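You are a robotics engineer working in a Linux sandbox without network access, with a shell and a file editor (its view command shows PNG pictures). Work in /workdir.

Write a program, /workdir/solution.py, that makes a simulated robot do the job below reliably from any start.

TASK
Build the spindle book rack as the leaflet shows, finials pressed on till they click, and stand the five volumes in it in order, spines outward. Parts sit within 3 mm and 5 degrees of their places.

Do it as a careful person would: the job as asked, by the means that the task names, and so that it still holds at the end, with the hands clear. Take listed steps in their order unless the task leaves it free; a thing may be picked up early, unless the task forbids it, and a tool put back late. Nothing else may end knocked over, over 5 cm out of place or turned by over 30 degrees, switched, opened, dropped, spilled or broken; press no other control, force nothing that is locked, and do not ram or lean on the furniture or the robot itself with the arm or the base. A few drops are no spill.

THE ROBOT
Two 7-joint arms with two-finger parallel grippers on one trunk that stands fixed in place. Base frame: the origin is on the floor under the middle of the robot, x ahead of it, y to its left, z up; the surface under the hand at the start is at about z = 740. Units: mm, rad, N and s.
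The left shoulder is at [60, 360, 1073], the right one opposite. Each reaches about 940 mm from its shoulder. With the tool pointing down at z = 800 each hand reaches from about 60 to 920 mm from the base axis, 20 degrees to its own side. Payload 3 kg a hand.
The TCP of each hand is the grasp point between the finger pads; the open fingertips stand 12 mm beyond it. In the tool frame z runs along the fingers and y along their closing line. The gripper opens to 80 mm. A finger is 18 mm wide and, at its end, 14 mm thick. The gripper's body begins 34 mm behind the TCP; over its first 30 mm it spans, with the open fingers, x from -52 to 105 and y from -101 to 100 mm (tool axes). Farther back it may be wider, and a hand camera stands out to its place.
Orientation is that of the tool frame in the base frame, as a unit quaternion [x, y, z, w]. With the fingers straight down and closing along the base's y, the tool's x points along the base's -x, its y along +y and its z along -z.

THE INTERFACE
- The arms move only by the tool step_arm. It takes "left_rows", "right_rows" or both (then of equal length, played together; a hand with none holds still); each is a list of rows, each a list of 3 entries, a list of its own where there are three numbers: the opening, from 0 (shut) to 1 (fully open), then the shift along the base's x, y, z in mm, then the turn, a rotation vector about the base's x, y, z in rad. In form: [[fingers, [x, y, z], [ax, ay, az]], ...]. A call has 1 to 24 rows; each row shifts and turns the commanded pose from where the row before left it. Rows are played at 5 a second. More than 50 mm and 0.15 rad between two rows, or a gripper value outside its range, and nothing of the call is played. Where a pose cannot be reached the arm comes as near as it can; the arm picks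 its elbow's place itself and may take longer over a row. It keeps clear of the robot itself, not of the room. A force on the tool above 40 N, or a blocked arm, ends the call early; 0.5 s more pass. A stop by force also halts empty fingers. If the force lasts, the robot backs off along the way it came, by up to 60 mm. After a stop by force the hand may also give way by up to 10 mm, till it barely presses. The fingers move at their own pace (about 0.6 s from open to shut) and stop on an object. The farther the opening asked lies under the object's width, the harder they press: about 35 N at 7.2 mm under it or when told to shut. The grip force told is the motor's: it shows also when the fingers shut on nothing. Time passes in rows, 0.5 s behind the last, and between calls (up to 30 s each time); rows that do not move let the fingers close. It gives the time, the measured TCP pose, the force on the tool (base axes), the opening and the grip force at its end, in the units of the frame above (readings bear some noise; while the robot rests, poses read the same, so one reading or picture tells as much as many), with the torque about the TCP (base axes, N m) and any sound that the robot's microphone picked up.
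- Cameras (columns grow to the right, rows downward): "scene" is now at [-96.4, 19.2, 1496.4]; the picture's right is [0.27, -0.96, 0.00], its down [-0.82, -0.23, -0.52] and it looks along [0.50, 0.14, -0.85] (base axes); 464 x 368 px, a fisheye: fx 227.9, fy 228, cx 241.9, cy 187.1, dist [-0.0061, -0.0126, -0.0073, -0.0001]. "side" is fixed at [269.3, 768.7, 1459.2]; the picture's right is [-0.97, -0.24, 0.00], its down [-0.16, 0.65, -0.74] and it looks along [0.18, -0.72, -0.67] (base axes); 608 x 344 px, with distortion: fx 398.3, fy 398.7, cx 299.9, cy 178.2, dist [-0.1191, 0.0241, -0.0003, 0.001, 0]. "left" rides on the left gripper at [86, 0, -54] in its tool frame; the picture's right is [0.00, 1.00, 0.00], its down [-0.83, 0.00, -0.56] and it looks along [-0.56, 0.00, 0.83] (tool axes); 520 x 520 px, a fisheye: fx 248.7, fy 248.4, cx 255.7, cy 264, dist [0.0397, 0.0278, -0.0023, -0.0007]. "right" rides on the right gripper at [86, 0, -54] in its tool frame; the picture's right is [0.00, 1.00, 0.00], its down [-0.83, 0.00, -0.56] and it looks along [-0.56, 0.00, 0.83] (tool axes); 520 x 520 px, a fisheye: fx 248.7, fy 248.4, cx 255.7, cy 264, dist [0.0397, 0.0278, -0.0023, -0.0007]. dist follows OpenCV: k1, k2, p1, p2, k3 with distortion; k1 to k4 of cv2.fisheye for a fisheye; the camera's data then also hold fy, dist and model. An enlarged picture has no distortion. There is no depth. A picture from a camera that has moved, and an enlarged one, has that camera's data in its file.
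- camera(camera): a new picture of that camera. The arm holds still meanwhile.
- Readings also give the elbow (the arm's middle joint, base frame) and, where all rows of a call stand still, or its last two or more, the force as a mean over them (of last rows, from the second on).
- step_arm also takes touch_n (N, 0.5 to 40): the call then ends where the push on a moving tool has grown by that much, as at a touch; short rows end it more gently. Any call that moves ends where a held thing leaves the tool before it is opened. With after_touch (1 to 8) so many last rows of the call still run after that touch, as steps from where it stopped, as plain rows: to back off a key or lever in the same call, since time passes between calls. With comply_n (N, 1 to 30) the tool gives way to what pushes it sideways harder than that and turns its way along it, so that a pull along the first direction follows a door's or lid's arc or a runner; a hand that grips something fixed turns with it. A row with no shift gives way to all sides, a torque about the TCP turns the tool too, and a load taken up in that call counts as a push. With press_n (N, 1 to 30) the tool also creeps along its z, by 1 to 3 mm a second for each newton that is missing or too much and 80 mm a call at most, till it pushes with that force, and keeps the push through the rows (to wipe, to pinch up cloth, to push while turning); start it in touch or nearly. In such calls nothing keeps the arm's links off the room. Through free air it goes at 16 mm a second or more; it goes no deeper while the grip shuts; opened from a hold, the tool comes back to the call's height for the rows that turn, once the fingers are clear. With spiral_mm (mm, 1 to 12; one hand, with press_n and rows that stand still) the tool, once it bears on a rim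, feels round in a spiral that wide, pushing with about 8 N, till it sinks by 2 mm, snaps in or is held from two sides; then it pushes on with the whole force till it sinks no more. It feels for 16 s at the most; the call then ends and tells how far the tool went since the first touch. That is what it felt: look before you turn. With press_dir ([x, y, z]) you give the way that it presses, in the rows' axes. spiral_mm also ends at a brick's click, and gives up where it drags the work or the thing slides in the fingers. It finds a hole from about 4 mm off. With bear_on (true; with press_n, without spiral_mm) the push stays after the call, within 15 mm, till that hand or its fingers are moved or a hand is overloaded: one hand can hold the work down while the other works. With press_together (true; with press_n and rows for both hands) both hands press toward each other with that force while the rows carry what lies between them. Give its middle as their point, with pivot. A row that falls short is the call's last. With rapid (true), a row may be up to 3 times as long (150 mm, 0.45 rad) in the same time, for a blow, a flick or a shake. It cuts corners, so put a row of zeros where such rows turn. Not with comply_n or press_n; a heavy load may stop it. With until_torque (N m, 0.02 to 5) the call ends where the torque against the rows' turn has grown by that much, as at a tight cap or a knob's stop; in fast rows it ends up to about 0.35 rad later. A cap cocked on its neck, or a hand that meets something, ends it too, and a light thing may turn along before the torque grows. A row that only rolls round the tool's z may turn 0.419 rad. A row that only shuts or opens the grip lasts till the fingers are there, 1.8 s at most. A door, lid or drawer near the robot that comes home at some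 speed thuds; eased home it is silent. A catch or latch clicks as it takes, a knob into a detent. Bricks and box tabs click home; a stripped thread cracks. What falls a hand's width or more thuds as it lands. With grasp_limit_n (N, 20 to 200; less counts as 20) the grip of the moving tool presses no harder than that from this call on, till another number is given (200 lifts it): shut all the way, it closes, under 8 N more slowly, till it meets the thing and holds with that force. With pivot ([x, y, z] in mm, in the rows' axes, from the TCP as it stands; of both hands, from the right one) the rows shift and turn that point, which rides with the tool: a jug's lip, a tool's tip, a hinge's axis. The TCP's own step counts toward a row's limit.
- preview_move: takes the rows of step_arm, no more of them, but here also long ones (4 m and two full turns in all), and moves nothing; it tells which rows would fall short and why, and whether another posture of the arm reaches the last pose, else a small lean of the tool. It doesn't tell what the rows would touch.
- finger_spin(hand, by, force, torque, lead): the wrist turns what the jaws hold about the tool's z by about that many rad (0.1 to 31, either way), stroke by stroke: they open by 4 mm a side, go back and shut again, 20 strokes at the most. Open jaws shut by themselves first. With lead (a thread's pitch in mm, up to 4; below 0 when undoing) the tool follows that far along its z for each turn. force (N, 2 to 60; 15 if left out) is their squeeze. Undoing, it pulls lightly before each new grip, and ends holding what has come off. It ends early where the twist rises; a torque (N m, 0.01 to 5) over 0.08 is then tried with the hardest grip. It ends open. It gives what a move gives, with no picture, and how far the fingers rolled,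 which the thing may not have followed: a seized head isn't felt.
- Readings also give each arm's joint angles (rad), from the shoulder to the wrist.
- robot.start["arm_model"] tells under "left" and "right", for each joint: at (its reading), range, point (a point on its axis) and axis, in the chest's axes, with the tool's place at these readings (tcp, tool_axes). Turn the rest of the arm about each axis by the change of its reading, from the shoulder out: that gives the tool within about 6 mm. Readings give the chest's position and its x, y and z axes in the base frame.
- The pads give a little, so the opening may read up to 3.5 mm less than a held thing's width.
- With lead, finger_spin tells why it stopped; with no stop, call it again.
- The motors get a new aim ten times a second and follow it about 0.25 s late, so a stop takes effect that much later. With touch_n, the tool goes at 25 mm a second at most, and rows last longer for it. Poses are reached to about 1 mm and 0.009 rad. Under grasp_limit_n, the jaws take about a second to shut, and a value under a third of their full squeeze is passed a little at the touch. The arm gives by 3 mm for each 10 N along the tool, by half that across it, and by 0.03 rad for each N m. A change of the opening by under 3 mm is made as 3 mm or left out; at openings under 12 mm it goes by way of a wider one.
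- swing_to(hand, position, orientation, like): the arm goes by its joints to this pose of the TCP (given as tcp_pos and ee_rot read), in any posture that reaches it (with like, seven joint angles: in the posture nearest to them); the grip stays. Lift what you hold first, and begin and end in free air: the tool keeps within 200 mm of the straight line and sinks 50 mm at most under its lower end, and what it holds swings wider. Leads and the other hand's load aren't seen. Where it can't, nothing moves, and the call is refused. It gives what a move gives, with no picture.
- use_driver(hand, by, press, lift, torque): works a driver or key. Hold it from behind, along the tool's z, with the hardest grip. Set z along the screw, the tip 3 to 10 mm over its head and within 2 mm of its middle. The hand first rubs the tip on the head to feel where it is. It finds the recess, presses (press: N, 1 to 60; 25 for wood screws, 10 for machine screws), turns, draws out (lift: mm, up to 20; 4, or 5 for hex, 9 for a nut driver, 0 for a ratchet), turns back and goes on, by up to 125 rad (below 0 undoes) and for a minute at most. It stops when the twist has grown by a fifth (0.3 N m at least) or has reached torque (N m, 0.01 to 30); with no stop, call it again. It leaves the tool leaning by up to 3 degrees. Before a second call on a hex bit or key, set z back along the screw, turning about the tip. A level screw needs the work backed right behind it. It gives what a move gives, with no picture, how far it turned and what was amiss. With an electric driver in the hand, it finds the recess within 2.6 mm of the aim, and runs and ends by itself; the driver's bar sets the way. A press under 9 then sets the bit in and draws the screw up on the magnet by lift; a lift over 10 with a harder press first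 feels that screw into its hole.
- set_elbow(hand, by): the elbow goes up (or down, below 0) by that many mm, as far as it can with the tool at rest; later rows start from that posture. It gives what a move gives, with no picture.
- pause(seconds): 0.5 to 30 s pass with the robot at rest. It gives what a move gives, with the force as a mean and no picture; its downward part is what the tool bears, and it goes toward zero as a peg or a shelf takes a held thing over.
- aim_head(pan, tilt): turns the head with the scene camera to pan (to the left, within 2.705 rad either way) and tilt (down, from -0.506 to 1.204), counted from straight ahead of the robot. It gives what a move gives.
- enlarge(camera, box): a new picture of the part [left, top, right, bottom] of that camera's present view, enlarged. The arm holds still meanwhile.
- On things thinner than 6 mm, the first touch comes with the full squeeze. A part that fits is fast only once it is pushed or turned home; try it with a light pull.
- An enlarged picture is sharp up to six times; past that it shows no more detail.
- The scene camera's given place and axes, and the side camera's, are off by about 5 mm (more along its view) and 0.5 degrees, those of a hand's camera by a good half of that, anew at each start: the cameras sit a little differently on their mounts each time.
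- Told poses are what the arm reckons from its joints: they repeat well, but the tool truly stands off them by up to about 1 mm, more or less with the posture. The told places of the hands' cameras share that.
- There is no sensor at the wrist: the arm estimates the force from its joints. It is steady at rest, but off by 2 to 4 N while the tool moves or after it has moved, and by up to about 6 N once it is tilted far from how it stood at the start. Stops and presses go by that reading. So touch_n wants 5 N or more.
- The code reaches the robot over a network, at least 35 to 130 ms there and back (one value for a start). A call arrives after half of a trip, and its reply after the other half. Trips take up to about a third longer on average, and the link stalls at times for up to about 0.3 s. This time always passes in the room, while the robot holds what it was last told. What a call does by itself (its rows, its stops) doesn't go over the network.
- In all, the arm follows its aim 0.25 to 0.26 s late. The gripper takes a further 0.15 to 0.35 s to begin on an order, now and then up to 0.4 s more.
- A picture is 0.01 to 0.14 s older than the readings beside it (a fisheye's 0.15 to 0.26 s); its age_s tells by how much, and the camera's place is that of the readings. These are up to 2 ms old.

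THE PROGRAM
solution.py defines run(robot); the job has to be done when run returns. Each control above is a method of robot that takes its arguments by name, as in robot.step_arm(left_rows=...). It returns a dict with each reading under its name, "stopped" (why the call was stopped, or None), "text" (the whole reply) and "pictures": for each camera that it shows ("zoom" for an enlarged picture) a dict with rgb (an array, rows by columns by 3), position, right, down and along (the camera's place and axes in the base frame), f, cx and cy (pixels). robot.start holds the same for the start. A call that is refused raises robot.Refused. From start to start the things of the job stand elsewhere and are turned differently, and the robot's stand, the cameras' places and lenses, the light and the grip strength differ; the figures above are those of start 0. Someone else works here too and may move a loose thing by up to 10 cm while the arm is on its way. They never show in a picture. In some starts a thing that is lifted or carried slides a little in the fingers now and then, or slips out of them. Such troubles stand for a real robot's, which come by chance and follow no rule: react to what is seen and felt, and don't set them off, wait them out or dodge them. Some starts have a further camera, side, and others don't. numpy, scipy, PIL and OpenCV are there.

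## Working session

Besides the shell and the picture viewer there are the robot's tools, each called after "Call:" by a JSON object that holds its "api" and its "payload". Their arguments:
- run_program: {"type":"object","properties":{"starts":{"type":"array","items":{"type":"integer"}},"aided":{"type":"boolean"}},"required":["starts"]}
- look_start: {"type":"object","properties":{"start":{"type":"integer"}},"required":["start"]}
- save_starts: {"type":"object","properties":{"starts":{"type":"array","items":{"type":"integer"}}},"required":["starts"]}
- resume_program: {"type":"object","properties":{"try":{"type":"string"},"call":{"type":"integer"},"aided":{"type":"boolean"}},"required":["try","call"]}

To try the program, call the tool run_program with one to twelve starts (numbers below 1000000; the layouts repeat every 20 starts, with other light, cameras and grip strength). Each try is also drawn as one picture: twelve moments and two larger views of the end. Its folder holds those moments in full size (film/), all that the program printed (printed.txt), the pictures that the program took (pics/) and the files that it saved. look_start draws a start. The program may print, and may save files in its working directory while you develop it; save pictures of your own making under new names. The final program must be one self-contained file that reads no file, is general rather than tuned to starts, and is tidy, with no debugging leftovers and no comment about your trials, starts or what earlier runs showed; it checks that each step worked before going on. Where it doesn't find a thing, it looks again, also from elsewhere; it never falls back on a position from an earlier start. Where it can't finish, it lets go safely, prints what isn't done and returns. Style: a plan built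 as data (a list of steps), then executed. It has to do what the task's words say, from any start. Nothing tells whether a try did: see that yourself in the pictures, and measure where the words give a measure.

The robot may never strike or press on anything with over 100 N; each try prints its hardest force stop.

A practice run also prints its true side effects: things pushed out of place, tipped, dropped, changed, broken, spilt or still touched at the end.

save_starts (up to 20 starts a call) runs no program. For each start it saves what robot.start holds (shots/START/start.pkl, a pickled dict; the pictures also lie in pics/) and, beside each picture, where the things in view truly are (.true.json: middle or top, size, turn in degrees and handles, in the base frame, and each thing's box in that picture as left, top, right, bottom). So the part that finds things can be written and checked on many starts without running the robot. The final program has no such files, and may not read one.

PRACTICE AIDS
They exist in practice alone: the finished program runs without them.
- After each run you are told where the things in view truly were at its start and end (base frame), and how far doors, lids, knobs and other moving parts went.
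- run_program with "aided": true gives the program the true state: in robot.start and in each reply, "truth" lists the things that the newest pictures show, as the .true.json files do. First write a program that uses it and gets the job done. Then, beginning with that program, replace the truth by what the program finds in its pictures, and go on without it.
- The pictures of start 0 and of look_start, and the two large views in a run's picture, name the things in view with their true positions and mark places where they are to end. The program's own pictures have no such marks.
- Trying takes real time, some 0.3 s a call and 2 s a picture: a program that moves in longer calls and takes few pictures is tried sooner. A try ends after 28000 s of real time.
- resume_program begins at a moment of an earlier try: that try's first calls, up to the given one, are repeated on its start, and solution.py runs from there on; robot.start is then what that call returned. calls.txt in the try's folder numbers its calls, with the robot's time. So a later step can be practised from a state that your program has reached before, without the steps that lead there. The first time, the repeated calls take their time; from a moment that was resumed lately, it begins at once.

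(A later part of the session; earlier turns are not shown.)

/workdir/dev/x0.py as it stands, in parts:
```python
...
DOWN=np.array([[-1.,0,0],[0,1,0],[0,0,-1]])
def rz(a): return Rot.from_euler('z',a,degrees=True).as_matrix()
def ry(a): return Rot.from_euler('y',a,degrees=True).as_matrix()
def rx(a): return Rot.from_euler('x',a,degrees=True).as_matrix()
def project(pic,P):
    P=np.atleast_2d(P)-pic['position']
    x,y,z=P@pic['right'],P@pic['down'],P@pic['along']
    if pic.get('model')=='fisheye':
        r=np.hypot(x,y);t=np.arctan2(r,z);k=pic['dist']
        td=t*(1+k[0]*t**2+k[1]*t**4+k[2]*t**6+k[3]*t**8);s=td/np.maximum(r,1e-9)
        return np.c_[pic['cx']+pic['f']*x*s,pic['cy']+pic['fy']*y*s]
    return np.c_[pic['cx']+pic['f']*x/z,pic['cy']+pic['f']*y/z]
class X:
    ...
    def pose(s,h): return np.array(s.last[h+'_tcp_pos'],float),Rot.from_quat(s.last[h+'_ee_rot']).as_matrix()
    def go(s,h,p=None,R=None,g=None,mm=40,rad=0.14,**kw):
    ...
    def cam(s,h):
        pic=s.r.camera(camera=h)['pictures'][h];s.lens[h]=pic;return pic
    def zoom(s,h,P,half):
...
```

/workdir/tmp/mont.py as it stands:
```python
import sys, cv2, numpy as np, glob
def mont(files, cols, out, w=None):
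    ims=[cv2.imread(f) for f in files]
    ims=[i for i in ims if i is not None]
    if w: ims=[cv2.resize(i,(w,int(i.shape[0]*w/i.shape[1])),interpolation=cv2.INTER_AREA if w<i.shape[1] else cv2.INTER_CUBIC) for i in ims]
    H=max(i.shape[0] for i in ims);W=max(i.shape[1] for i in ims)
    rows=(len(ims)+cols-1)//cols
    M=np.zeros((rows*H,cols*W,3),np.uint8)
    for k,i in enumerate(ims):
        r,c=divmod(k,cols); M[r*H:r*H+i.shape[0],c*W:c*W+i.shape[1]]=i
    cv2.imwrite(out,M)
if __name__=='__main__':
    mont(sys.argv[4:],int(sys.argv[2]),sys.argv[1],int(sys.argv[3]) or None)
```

View /workdir/tmp/a.png

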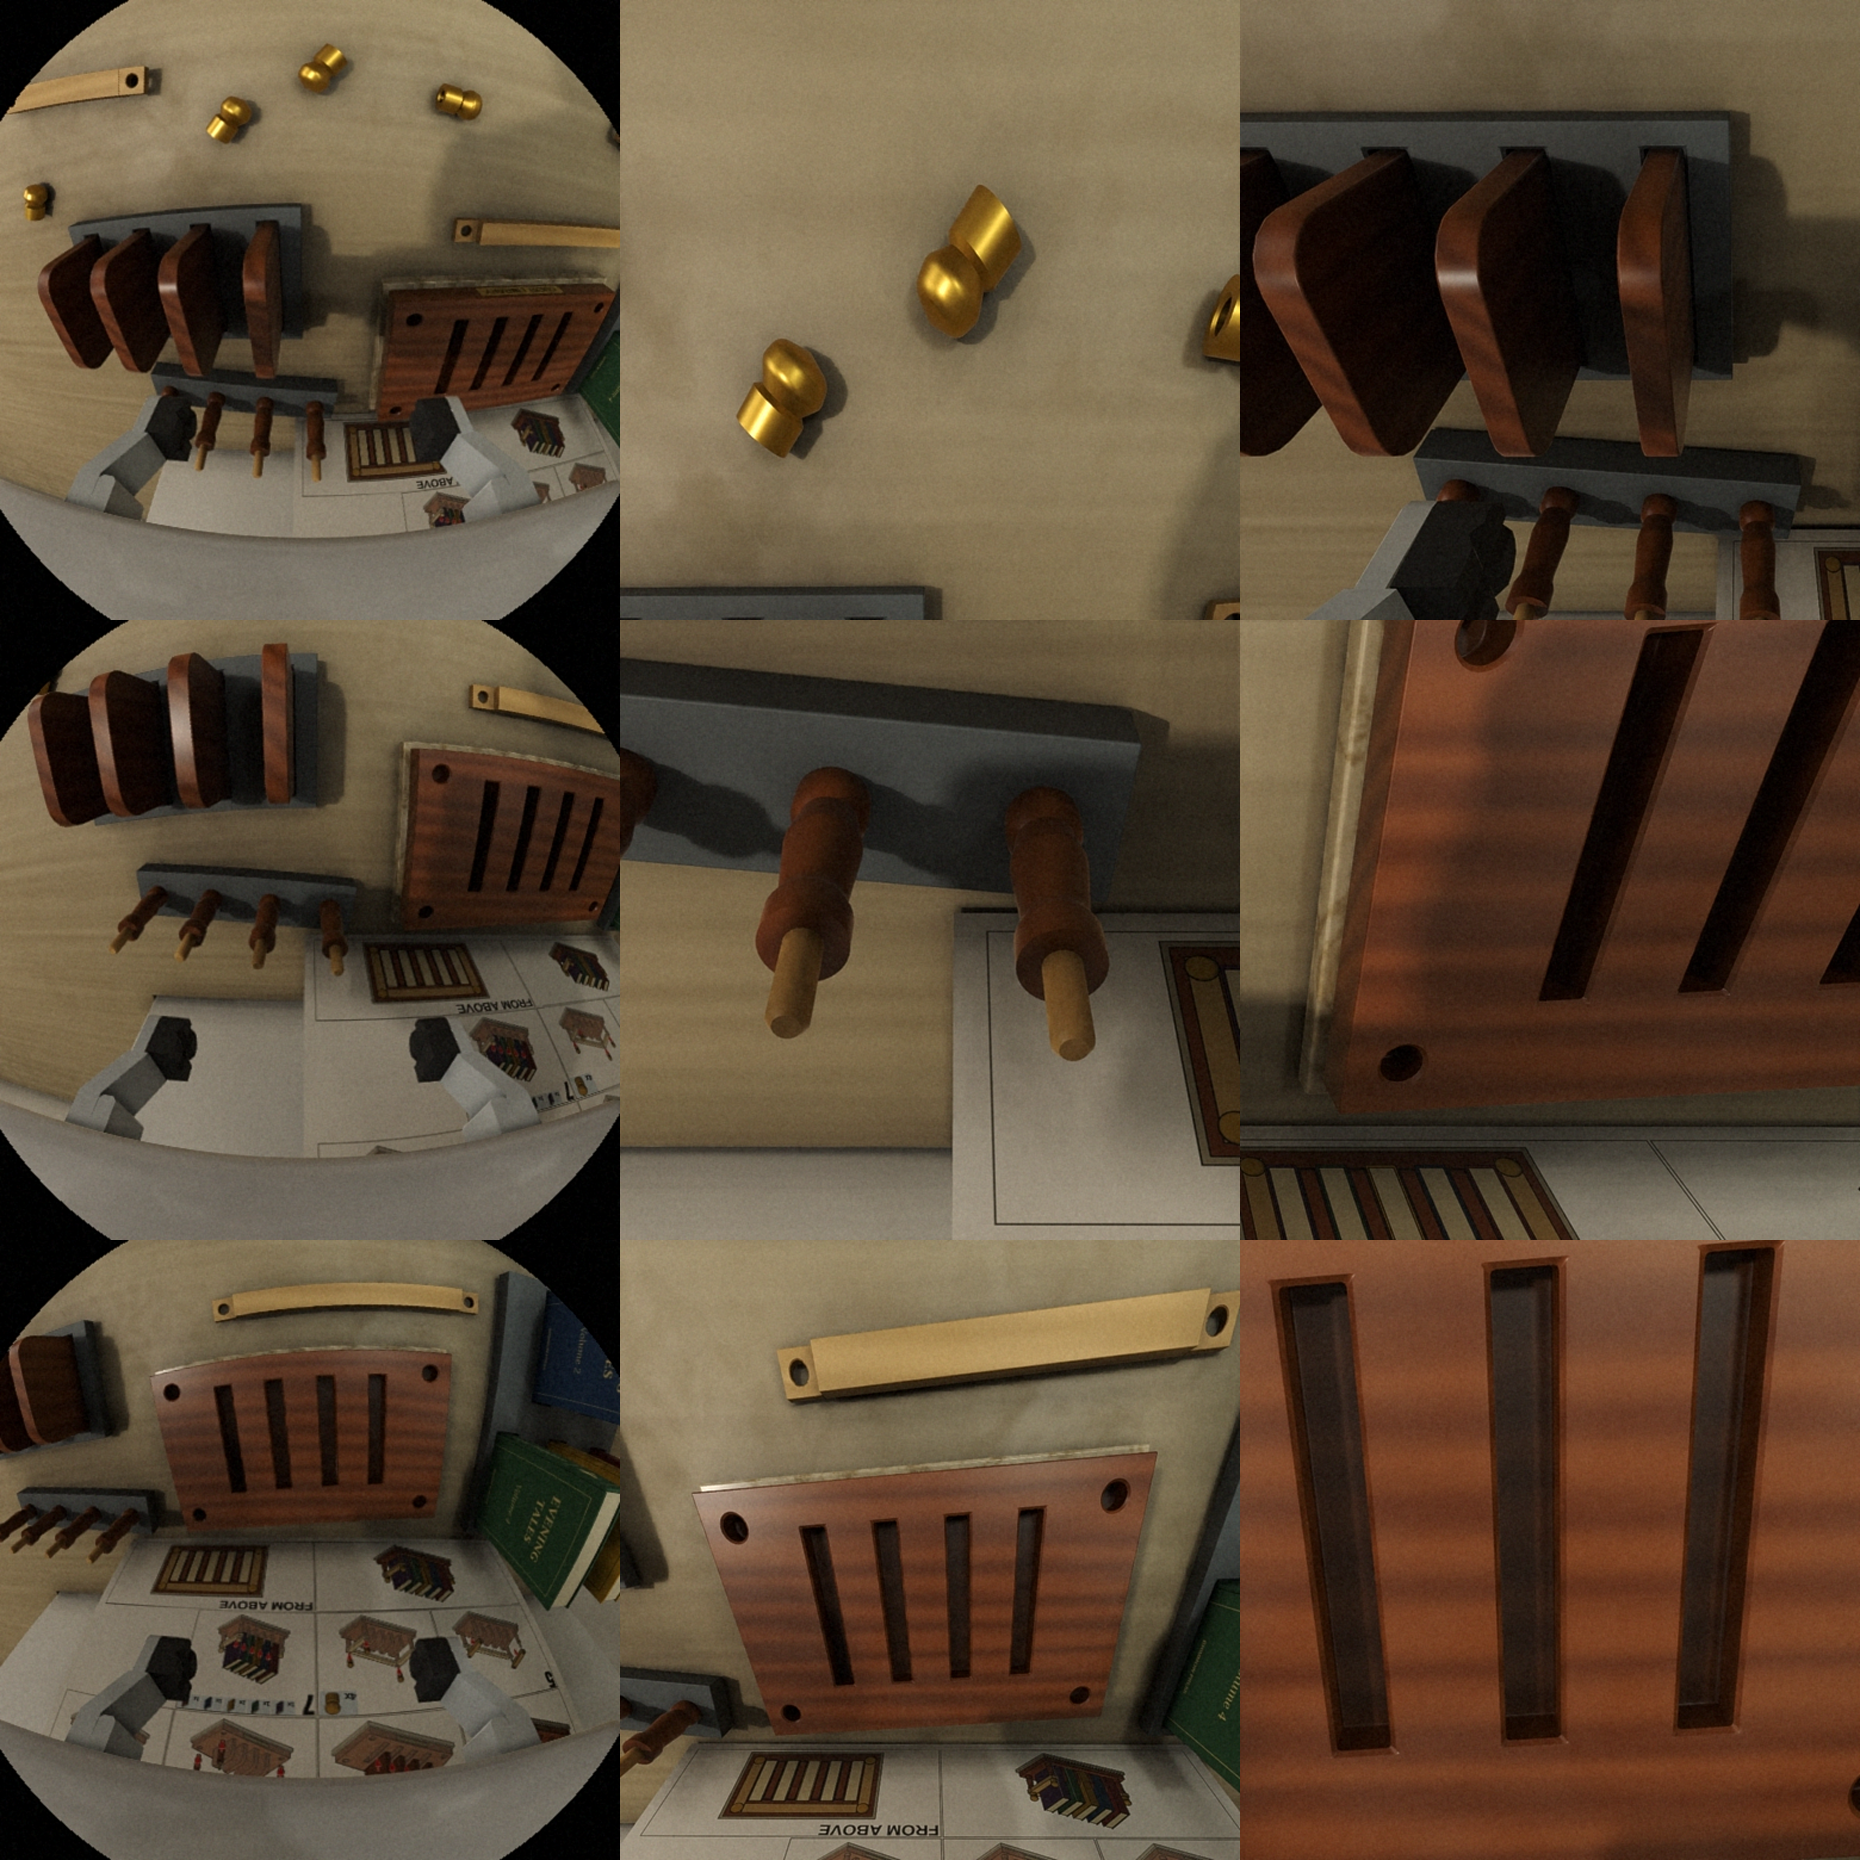

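View /workdir/tmp/b.png

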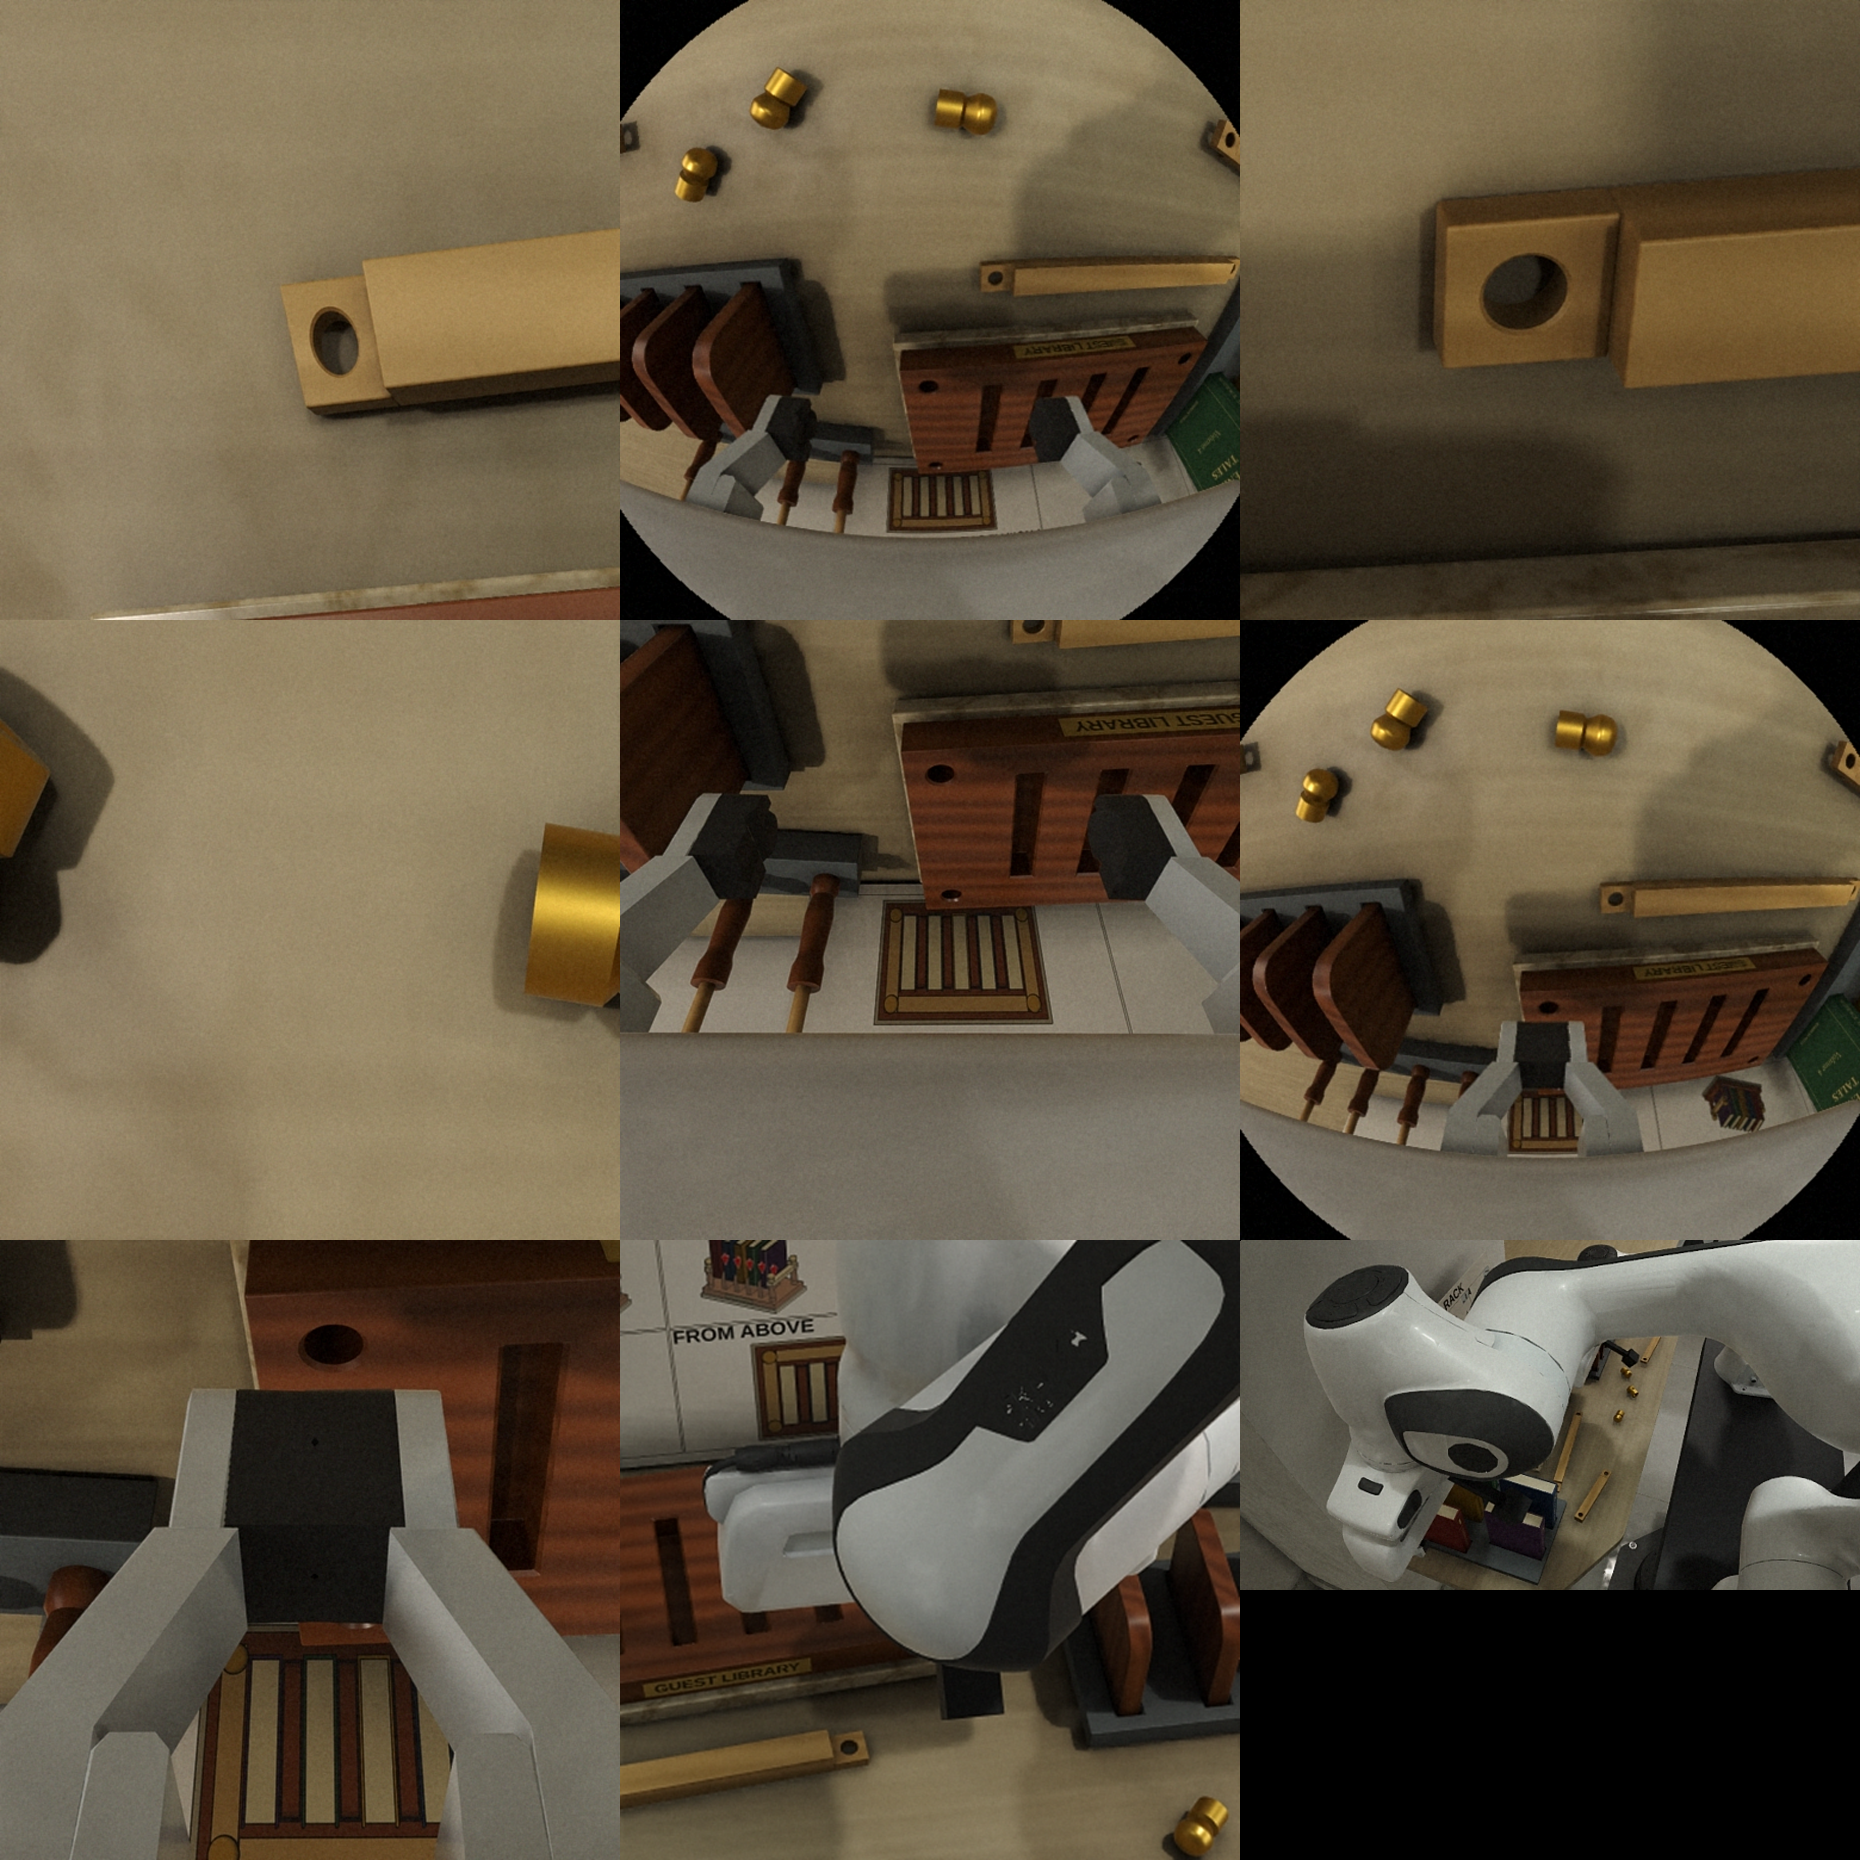

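```bash
cd /workdir; cat > dev/u.py <<'E'
import json,cv2,numpy as np,glob,sys
sys.path.insert(0,'/workdir/dev')
from x0 import project
def load(f):
    f=f.replace('.png','');d=json.load(open(f+'.json'))
    for k in('position','right','down','along','dist'):
        if k in d:d[k]=np.array(d[k],float)
    d['rgb']=cv2.imread(f+'.png')[:,:,::-1].copy();return d
def plane(pic,o,ex,ey,w,h,res):
    a=(np.arange(int(w/res))+.5)*res-w/2;b=(np.arange(int(h/res))+.5)*res-h/2
    A,B=np.meshgrid(a,b);P=np.array(o)+A.reshape(-1,1)*np.array(ex)+B.reshape(-1,1)*np.array(ey)
    u=project(pic,P).astype(np.float32).reshape(len(b),len(a),2)
    return cv2.remap(pic['rgb'],u[...,0],u[...,1],cv2.INTER_CUBIC)
def grid(im,w,h,res,step=10,gain=1.5):
    im=np.clip(im[:,:,::-1].astype(float)*gain,0,255).astype(np.uint8).copy()
    for v in np.arange(-(w//2//step)*step,w/2,step):
        x=int(round((v+w/2)/res-.5));im[::4,x]=(255,255,0);cv2.putText(im,f'{v:.0f}',(x+1,10),0,.33,(0,255,255))
    for v in np.arange(-(h//2//step)*step,h/2,step):
        y=int(round((v+h/2)/res-.5));im[y,::4]=(255,255,0);cv2.putText(im,f'{v:.0f}',(0,y-1),0,.33,(0,255,255))
    return im
def top(pic,c,yaw,w,h,res,step=10,gain=1.5):
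    a=np.radians(yaw);return grid(plane(pic,c,[np.cos(a),np.sin(a),0],[np.sin(a),-np.cos(a),0],w,h,res),w,h,res,step,gain)
def stack(ims,out,axis=0):
    W=max(i.shape[1-axis] for i in ims)
    ims=[np.pad(i,((0,4),(0,W-i.shape[1]),(0,0)) if axis==0 else ((0,W-i.shape[0]),(0,4),(0,0))) for i in ims]
    im=np.concatenate(ims,axis)
    if out:cv2.imwrite(out,im)
    return im
E
python3 - <<'E'
import sys;sys.path.insert(0,'dev')
from u import *
d='runs/005_start4/pics/'
a=top(load(d+'013_zoom'),[531,10,774],-86,270,170,.2)
b=top(load(d+'013_zoom'),[408,46,747],-85,270,40,.2)
stack([a,b],'tmp/a.png')
E
```

```text
(no output)
```

View /workdir/tmp/a.png

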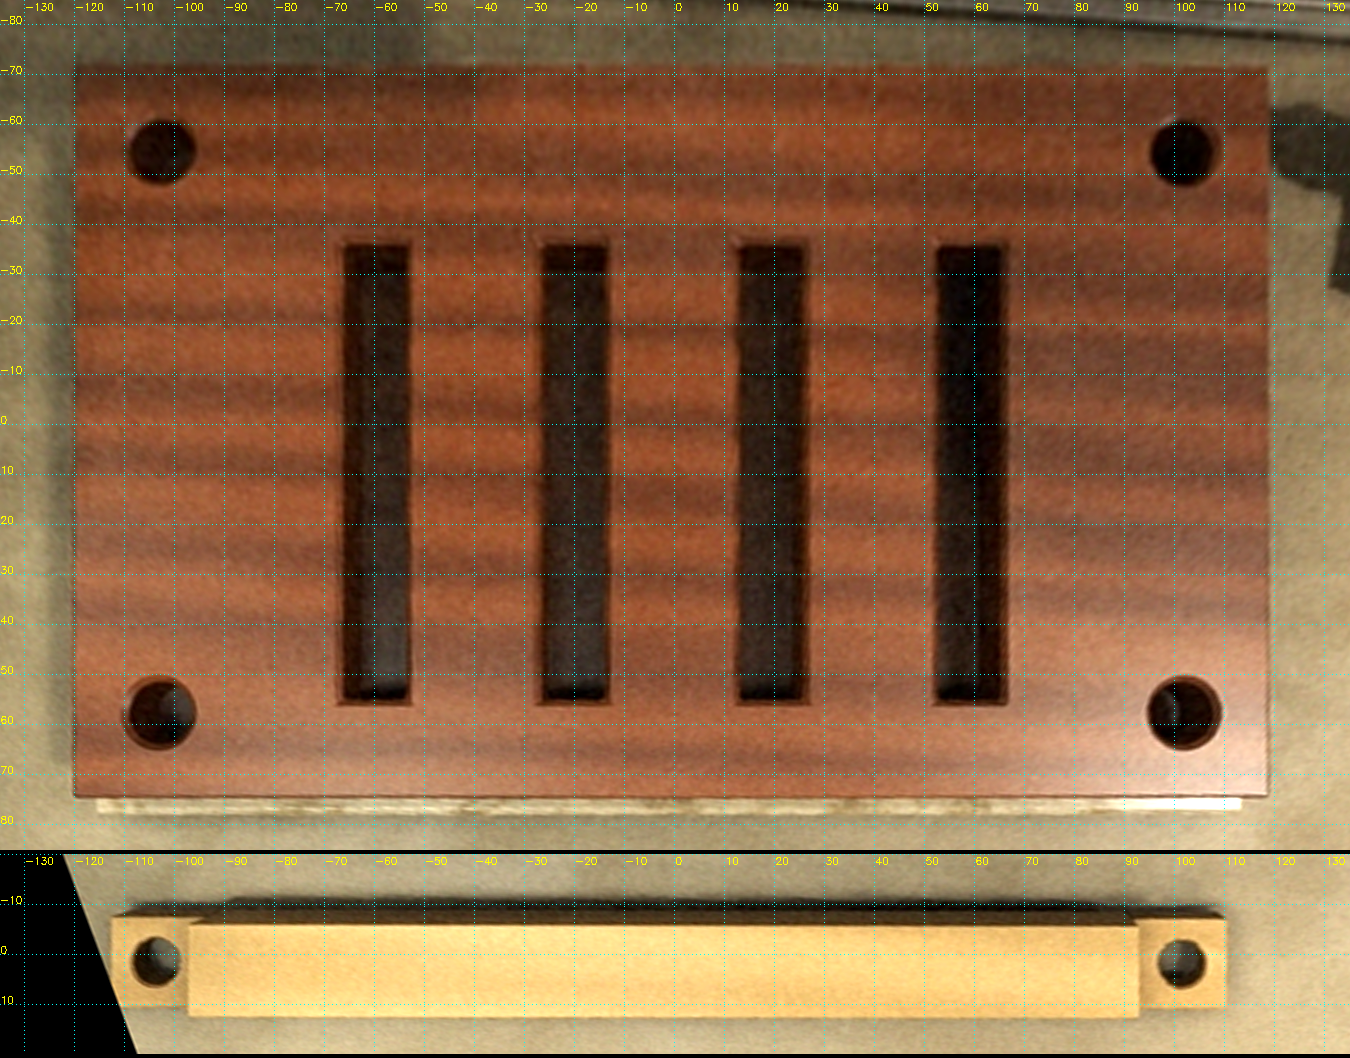

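```bash
cd /workdir
cat dev/x0.py > solution.py; cat >> solution.py <<'E'
def run(robot):
    x=X(robot)
    # right hand is the subject; left camera looks level at it along -y
    P=np.array([430,-120,1050.])
    x.go('right',P,DOWN,g=0.25)
    R=rx(-56)@rz(-90)@DOWN
    print(R@[-.56,0,.83],R@[86,0,-54])
    x.go('left',[430,330,1150],rz(-90)@DOWN)
    c=P+[0,330,50]
    x.go('left',c-R@[86,0,-54],R)
    x.cam('left')
    x.zoom('left',P+[0,0,60],90)
    x.go('right',P,rz(90)@DOWN)
    x.zoom('left',P+[0,0,60],90)
    x.go('right',P,rz(-90)@DOWN@np.eye(3)) if False else None
    x.go('right',P,DOWN)
    x.go('right',P,rz(-90)@DOWN)
    x.zoom('left',P+[0,0,60],90)
    x.cam('left')
    x.go('left',[430,330,1150],rz(-90)@DOWN)
    x.go('left',[450,420,1150],DOWN)
    x.go('right',[415,-85,850],DOWN,g=1)
    x.cam('right')
    x.zoom('right',[334,-70,750],45)
    x.go('right',[560,-50,930],DOWN)
    x.cam('right')
    x.zoom('right',[635,-50,790],70)
    x.zoom('right',[640,70,790],70)
    x.go('right',[450,0,1000],ry(-40)@DOWN)
    x.cam('right')
    x.zoom('right',[660,0,880],160)
E
```

```text
(no output)
```

Call:
{"api": "run_program", "payload": {"starts": [4]}}

```text
start 4: the program ran to its end; ended at 28 s after 23 calls; force stops 0; side effects: none; picture: runs/006_start4/film.png
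truly, at the start (base frame, mm): rack base middle [531.0, 10.0, 757.0], turned -86.0 degrees; spindle middle [597.0, -169.0, 796.0], turned -6.0 degrees; spindle middle [592.0, -219.0, 796.0], turned -6.0 degrees; spindle middle [587.0, -268.0, 796.0], turned -6.0 degrees; spindle middle [582.0, -318.0, 796.0], turned -6.0 degrees; long rail middle [408.0, 46.0, 747.0], turned -85.0 degrees; short rail middle [321.0, 140.0, 747.0], turned 169.0 degrees; short rail middle [302.0, -346.0, 747.0], turned -7.0 degrees; divider middle [459.0, -204.0, 784.0], turned -90.0 degrees; divider middle [459.0, -252.0, 784.0], turned -90.0 degrees; divider middle [459.0, -300.0, 784.0], turned -90.0 degrees; divider middle [459.0, -348.0, 784.0], turned -90.0 degrees; red volume middle [557.0, 336.0, 817.0], turned -89.0 degrees; blue volume middle [424.0, 234.0, 817.0], turned -89.0 degrees; yellow volume middle [559.0, 270.0, 817.0], turned -89.0 degrees; green volume middle [561.0, 204.0, 817.0], turned -89.0 degrees
truly, at the end (base frame, mm): rack base middle [531.0, 10.0, 757.0], turned -86.0 degrees; spindle middle [597.0, -169.0, 796.0], turned -6.0 degrees; spindle middle [592.0, -219.0, 796.0], turned -6.0 degrees; spindle middle [587.0, -268.0, 796.0], turned -6.0 degrees; spindle middle [582.0, -318.0, 796.0], turned -6.0 degrees; long rail middle [408.0, 46.0, 747.0], turned -85.0 degrees; short rail middle [321.0, 140.0, 747.0], turned 169.0 degrees; short rail middle [302.0, -346.0, 747.0], turned -7.0 degrees; divider middle [459.0, -204.0, 784.0], turned -90.0 degrees; divider middle [459.0, -252.0, 784.0], turned -90.0 degrees; divider middle [459.0, -300.0, 784.0], turned -90.0 degrees; divider middle [459.0, -348.0, 784.0], turned -90.0 degrees; red volume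 middle [557.0, 336.0, 817.0], turned -89.0 degrees; blue volume middle [424.0, 234.0, 817.0], turned -89.0 degrees; yellow volume middle [559.0, 270.0, 817.0], turned -89.0 degrees; green volume middle [561.0, 204.0, 817.0], turned -89.0 degrees
right go [ 430. -120. 1050.] err [0.1 0.2 0.3] [-0.002  0.    -0.002] F [0.2, 1.8, 0.5] gap 20.2 0.1 t 1.6 None []
[ 1.24344979e-16 -1.00124921e+00  1.30930750e-04] [-1.90958360e-14  9.28586186e+01 -4.11008145e+01]
left go [ 430.  330. 1150.] err [ 0.   0.7 -0.9] [ 0.0014  0.0042 -0.0028] F [-1.5, 0.4, 0.0] gap 80.0 0.0 t 4.7 None []
left go [ 430.   117.1 1141.1] err [-0.1   0.26  1.1 ] [0.0014 0.0032 0.0031] F [0.1, 0.0, 1.6] gap 80.0 0.1 t 6.7 None []
2.65 times; it has an f, cx and cy of its own [255.30252694 270.18030806]
right go [ 430. -120. 1050.] err [0.  0.8 0.4] [0.0042 0.0014 0.0028] F [-1.8, 0.1, -0.2] gap 20.2 0.0 t 9.8 None []
2.65 times; it has an f, cx and cy of its own [255.16953337 270.67573041]
right go [ 430. -120. 1050.] err [ 0.2 -1.   0. ] [-0.004  0.002 -0.002] F [-1.9, 1.3, 1.0] gap 20.2 0.1 t 12.9 None []
right go [ 430. -120. 1050.] err [0.3 0.5 0.5] [-0.0028 -0.0028 -0.    ] F [-2.9, 2.3, 1.1] gap 20.2 0.1 t 15.9 None []
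2.65 times; it has an f, cx and cy of its own [255.01918905 270.67935283]
left go [ 430.  330. 1150.] err [0.3 0.1 0. ] [-0.0071 -0.0042  0.0028] F [-0.4, 0.8, 1.1] gap 80.0 0.1 t 18.1 None []
left go [ 450.  420. 1150.] err [-0.6 -0.6  0.5] [-0.004  0.004  0.   ] F [-1.2, 0.3, 0.6] gap 80.0 0.1 t 21.1 None []
right go [415. -85. 850.] err [-0.4  0.4  0.6] [-0.002  0.002  0.002] F [-1.7, -0.4, 0.2] gap 79.6 0.1 t 24.1 None []
4.10 times; it has an f, cx and cy of its own [281.34959513 123.16325071]
right go [560. -50. 930.] err [ 0.3 -0.6 -0.4] [-0.004  0.006 -0.002] F [-2.8, 0.7, -0.4] gap 79.6 0.0 t 25.8 None []
3.47 times; it has an f, cx and cy of its own [256.99438213 288.86091916]
2.83 times; it has an f, cx and cy of its own [367.6304134  291.06526284]
right go [ 450.    0. 1000.] err [ 0.7 -0.4 -0.2] [ 0.0068 -0.0086  0.0046] F [0.8, 1.1, -0.5] gap 79.6 0.0 t 27.9 None []
1.21 times; it has an f, cx and cy of its own [254.64318343 249.26973747]
```

```bash
cd /workdir; ls runs/006_start4/pics/ | grep png | tr '\n' ' '; python3 - <<'E'
import sys;sys.path.insert(0,'dev')
from u import *
d='runs/006_start4/pics/'
fs=sorted(glob.glob(d+'*zoom.png'))
ims=[grid(plane(load(f),[430,-120,1110],[-1,0,0],[0,0,-1],260,200,.42),260,200,.42,20) for f in fs[:3]]
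stack(ims,'tmp/a.png',1)
E
```

```text
000_left.png 000_right.png 000_scene.png 000_side.png 005_left.png 006_zoom.png 008_zoom.png 012_zoom.png 013_left.png 019_right.png 020_zoom.png 022_right.png 023_zoom.png 024_zoom.png 026_right.png 027_zoom.png 
```

View /workdir/tmp/a.png

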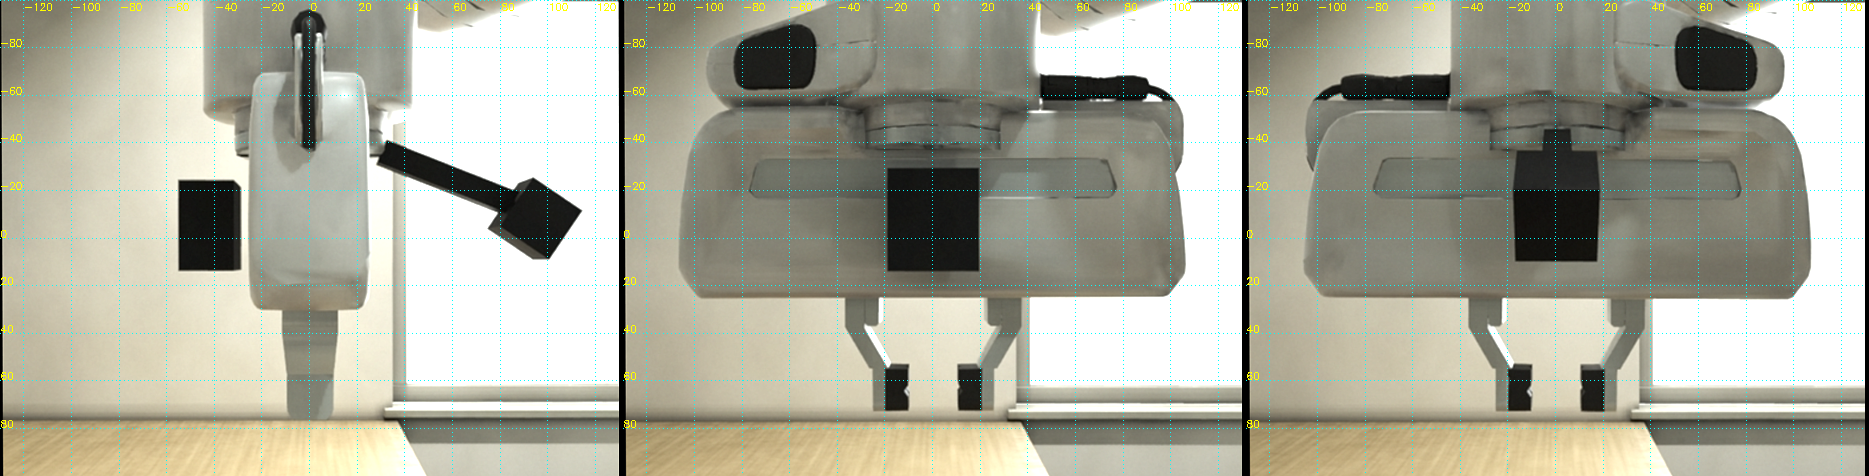

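```bash
cd /workdir
python3 - <<'E'
import sys;sys.path.insert(0,'dev')
from u import *
d='runs/006_start4/pics/'
p=load(d+'020_zoom')
a=top(p,[336,-72,750],-83,50,36,.07,5,1.2)
p2=load('runs/005_start4/pics/009_zoom')
c=np.array([597,-169,800]);v=c-p2['position'];v[2]=0;v/=np.linalg.norm(v)
p3=load('runs/005_start4/pics/020_zoom')
v=c-p3['position'];v[2]=0;v/=np.linalg.norm(v)
b=grid(plane(p3,c,[v[1],-v[0],0],[0,0,-1],40,104,.15),40,104,.15,10,2.2)
v=c-p2['position'];v[2]=0;v/=np.linalg.norm(v)
b2=grid(plane(p2,c,[v[1],-v[0],0],[0,0,-1],40,104,.15),40,104,.15,10,2.2)
l=load(d+'027_zoom')['rgb'][:,:,::-1]
stack([a,b,b2,l],'tmp/a.png',1)
E
```

```text
(no output)
```

View /workdir/tmp/a.png

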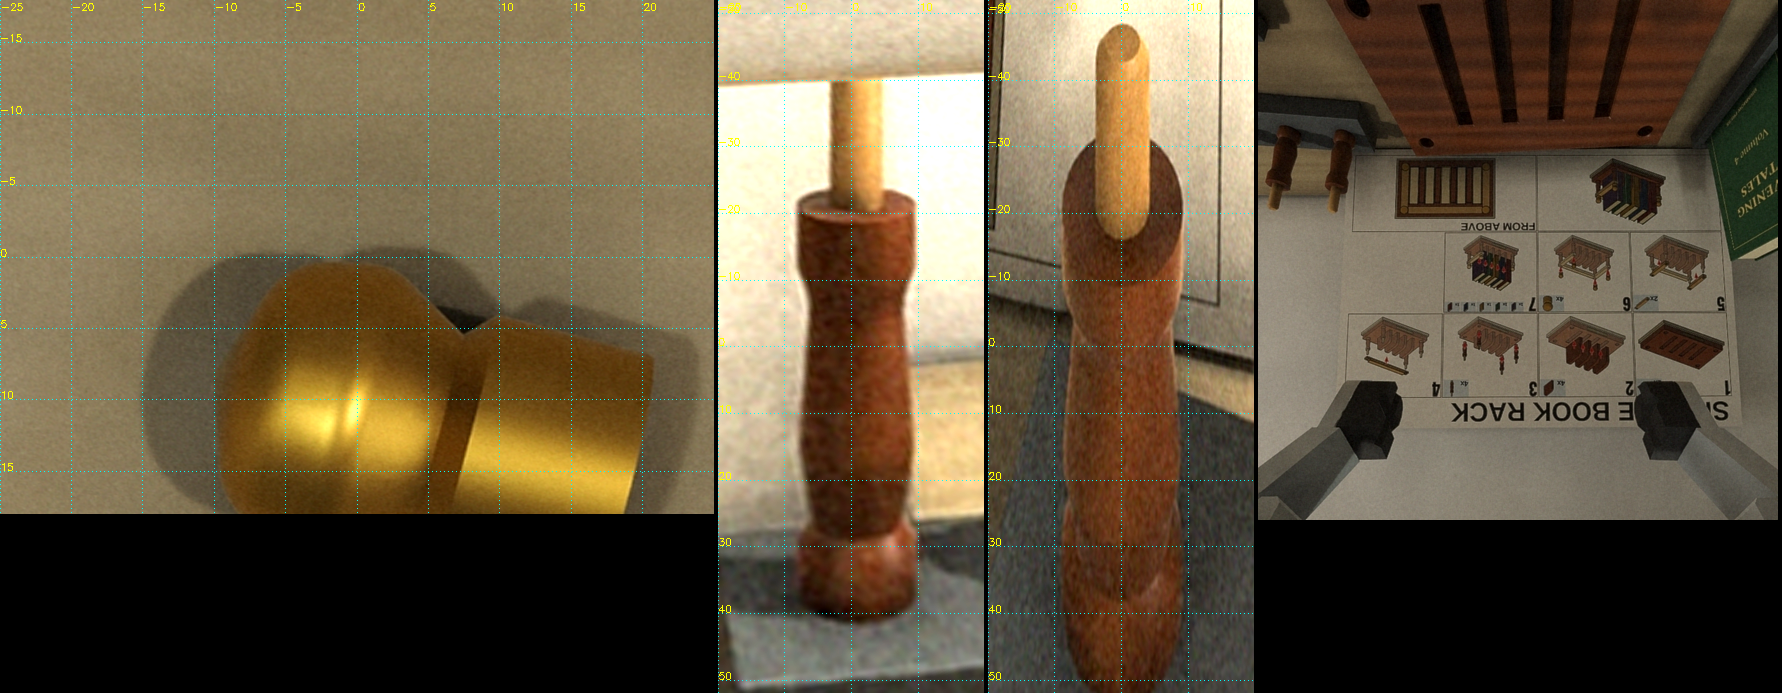

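```bash
cd /workdir; cat >> dev/u.py <<'E'
def ray(pic,u,v):
    x=(u-pic['cx'])/pic['f'];y=(v-pic['cy'])/pic.get('fy',pic['f'])
    if pic.get('model')=='fisheye':
        td=np.hypot(x,y);t=td;k=pic['dist']
        for _ in range(20): t=td/(1+k[0]*t**2+k[1]*t**4+k[2]*t**6+k[3]*t**8)
        d=np.array([x/td*np.sin(t),y/td*np.sin(t),np.cos(t)])
    else: d=np.array([x,y,1.])
    d=d[0]*pic['right']+d[1]*pic['down']+d[2]*pic['along'];return d/np.linalg.norm(d)
def tri(obs):
    A=np.zeros((3,3));b=np.zeros(3)
    for p,u,v in obs:
        d=ray(p,u,v);M=np.eye(3)-np.outer(d,d);A+=M;b+=M@p['position']
    return np.linalg.solve(A,b)
def onz(p,u,v,z):
    d=ray(p,u,v);return p['position']+d*(z-p['position'][2])/d[2]
E
python3 - <<'E'
import sys;sys.path.insert(0,'dev')
from u import *
d='runs/006_start4/pics/'
p=load(d+'020_zoom')
a=top(p,[326,-77,750.5],-97,44,30,.06,5,1.2)
stack([a,load(d+'023_zoom')['rgb'][:,:,::-1],load('runs/003_start4/pics/001_zoom')['rgb'][:,:,::-1]],'tmp/a.png',1)
l=load(d+'027_zoom');s=load('runs/003_start4/pics/001_zoom')
k=464/600
print(tri([(l,1336-1258,430),(s,546*k,135*k)]))
print(tri([(l,1743-1258,424),(s,35*k,175*k)]))
print(onz(l,1352-1258,151,741),onz(l,1690-1258,150,741))
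E
```

```text
[ 696.01419091 -196.3380477  1041.83964123]
[ 683.68410899  223.40594656 1039.84314278]
[ 639.50672265 -188.95915445  741.        ] [639.34798556 196.96104458 741.        ]
```

View /workdir/tmp/a.png

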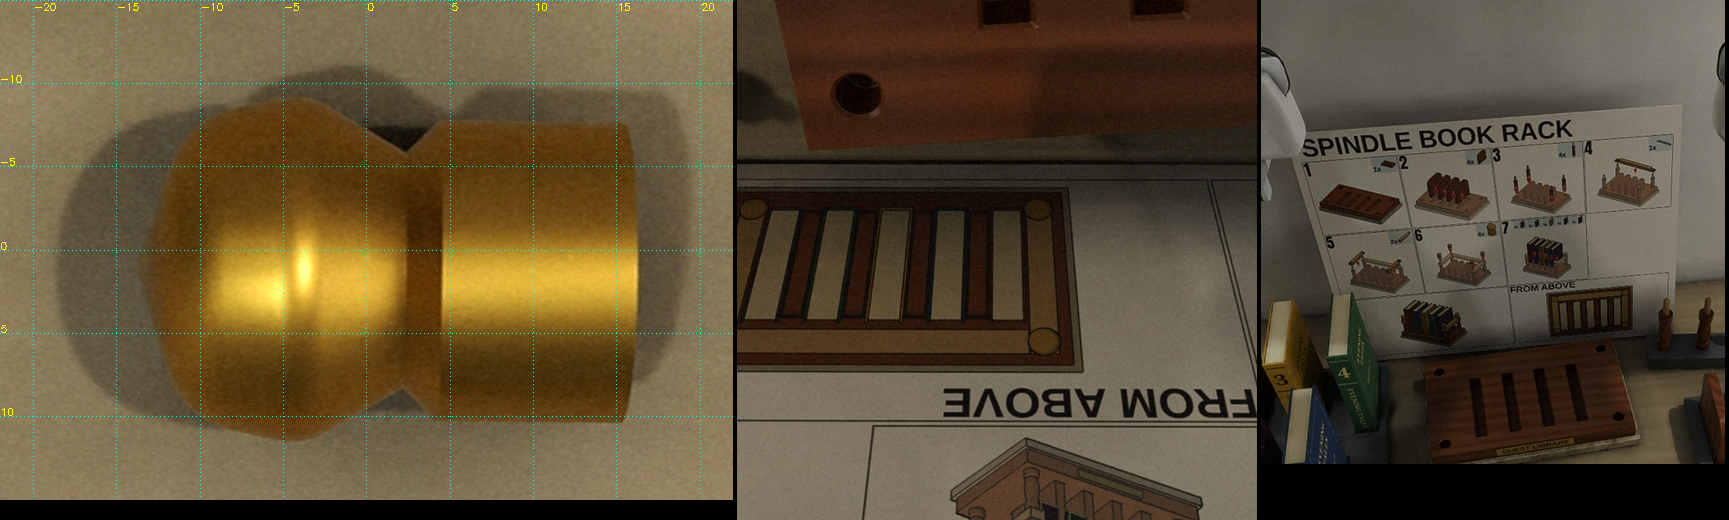

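```bash
cd /workdir
cat dev/x0.py > solution.py; cat >> solution.py <<'E'
def run(robot):
    x=X(robot)
    x.go('left',[400,450,1100])
    h='right'
    def off():
        c=x.cam(h);p,R=x.pose(h);print('  cam off',np.round(R.T@(c['position']-p),2),np.round(R.T@c['along'],4))
    x.go(h,[459,-204,880],DOWN,g=0.4); off()
    for i in range(3): x.go(h,[459,-204,880],DOWN)
    off()
    for d in (0.2,0.2,0.2,0.5,0.5,-0.5,-0.5,-1,0,0):
        r=robot.step_arm(right_rows=[[0.4,[d,0,0],[0,0,0]]]);x.last=r;print(d,r['right_tcp_pos'],r['right_ee_rot'],r['time_s'])
    x.go(h,[459,-204,814],DOWN,mm=15)
    x.go(h,g=0)
    off()
    x.go(h,[459,-204,880],DOWN,mm=15)
    x.cam(h);x.zoom(h,[440,-204,850],110)
    B=np.array([531,10,0]);Rb=rz(4)
    t=B+Rb@[-8,-19.5,0]
    x.go(h,t+[0,0,880],Rb@DOWN)
    x.go(h,t+[0,0,850],Rb@DOWN)
    x.cam(h);x.zoom(h,t+[-40,0,785],40)
    r=x.go(h,t+[0,0,820],Rb@DOWN,mm=2,touch_n=8);print(r['text'])
    x.go(h,g=0.3);x.go(h,t+[0,0,900],Rb@DOWN,mm=15)
    # spindle by the pin
    s=np.array([597,-169,0])
    x.go(h,s+[0,0,900],DOWN);x.go(h,s+[0,0,840],DOWN,mm=15);x.go(h,g=0);x.go(h,s+[0,0,900],DOWN,mm=15)
    x.cam(h);x.zoom(h,s+[0,0,850],80)
    t=B+Rb@[-56,-101.5,0]
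    x.go(h,t+[0,0,900],DOWN);x.go(h,t+[0,0,872],DOWN)
    x.zoom(h,t+[0,0,780],40)
    r=x.go(h,t+[0,0,845],DOWN,mm=2,touch_n=8)
    x.go(h,g=0.3);x.go(h,t+[0,0,900],DOWN,mm=15)
    x.cam(h)
    x.go(h,[590,-80,900],ry(-20)@DOWN)
    x.zoom(h,[640,-95,790],55)
E
```

```text
(no output)
```

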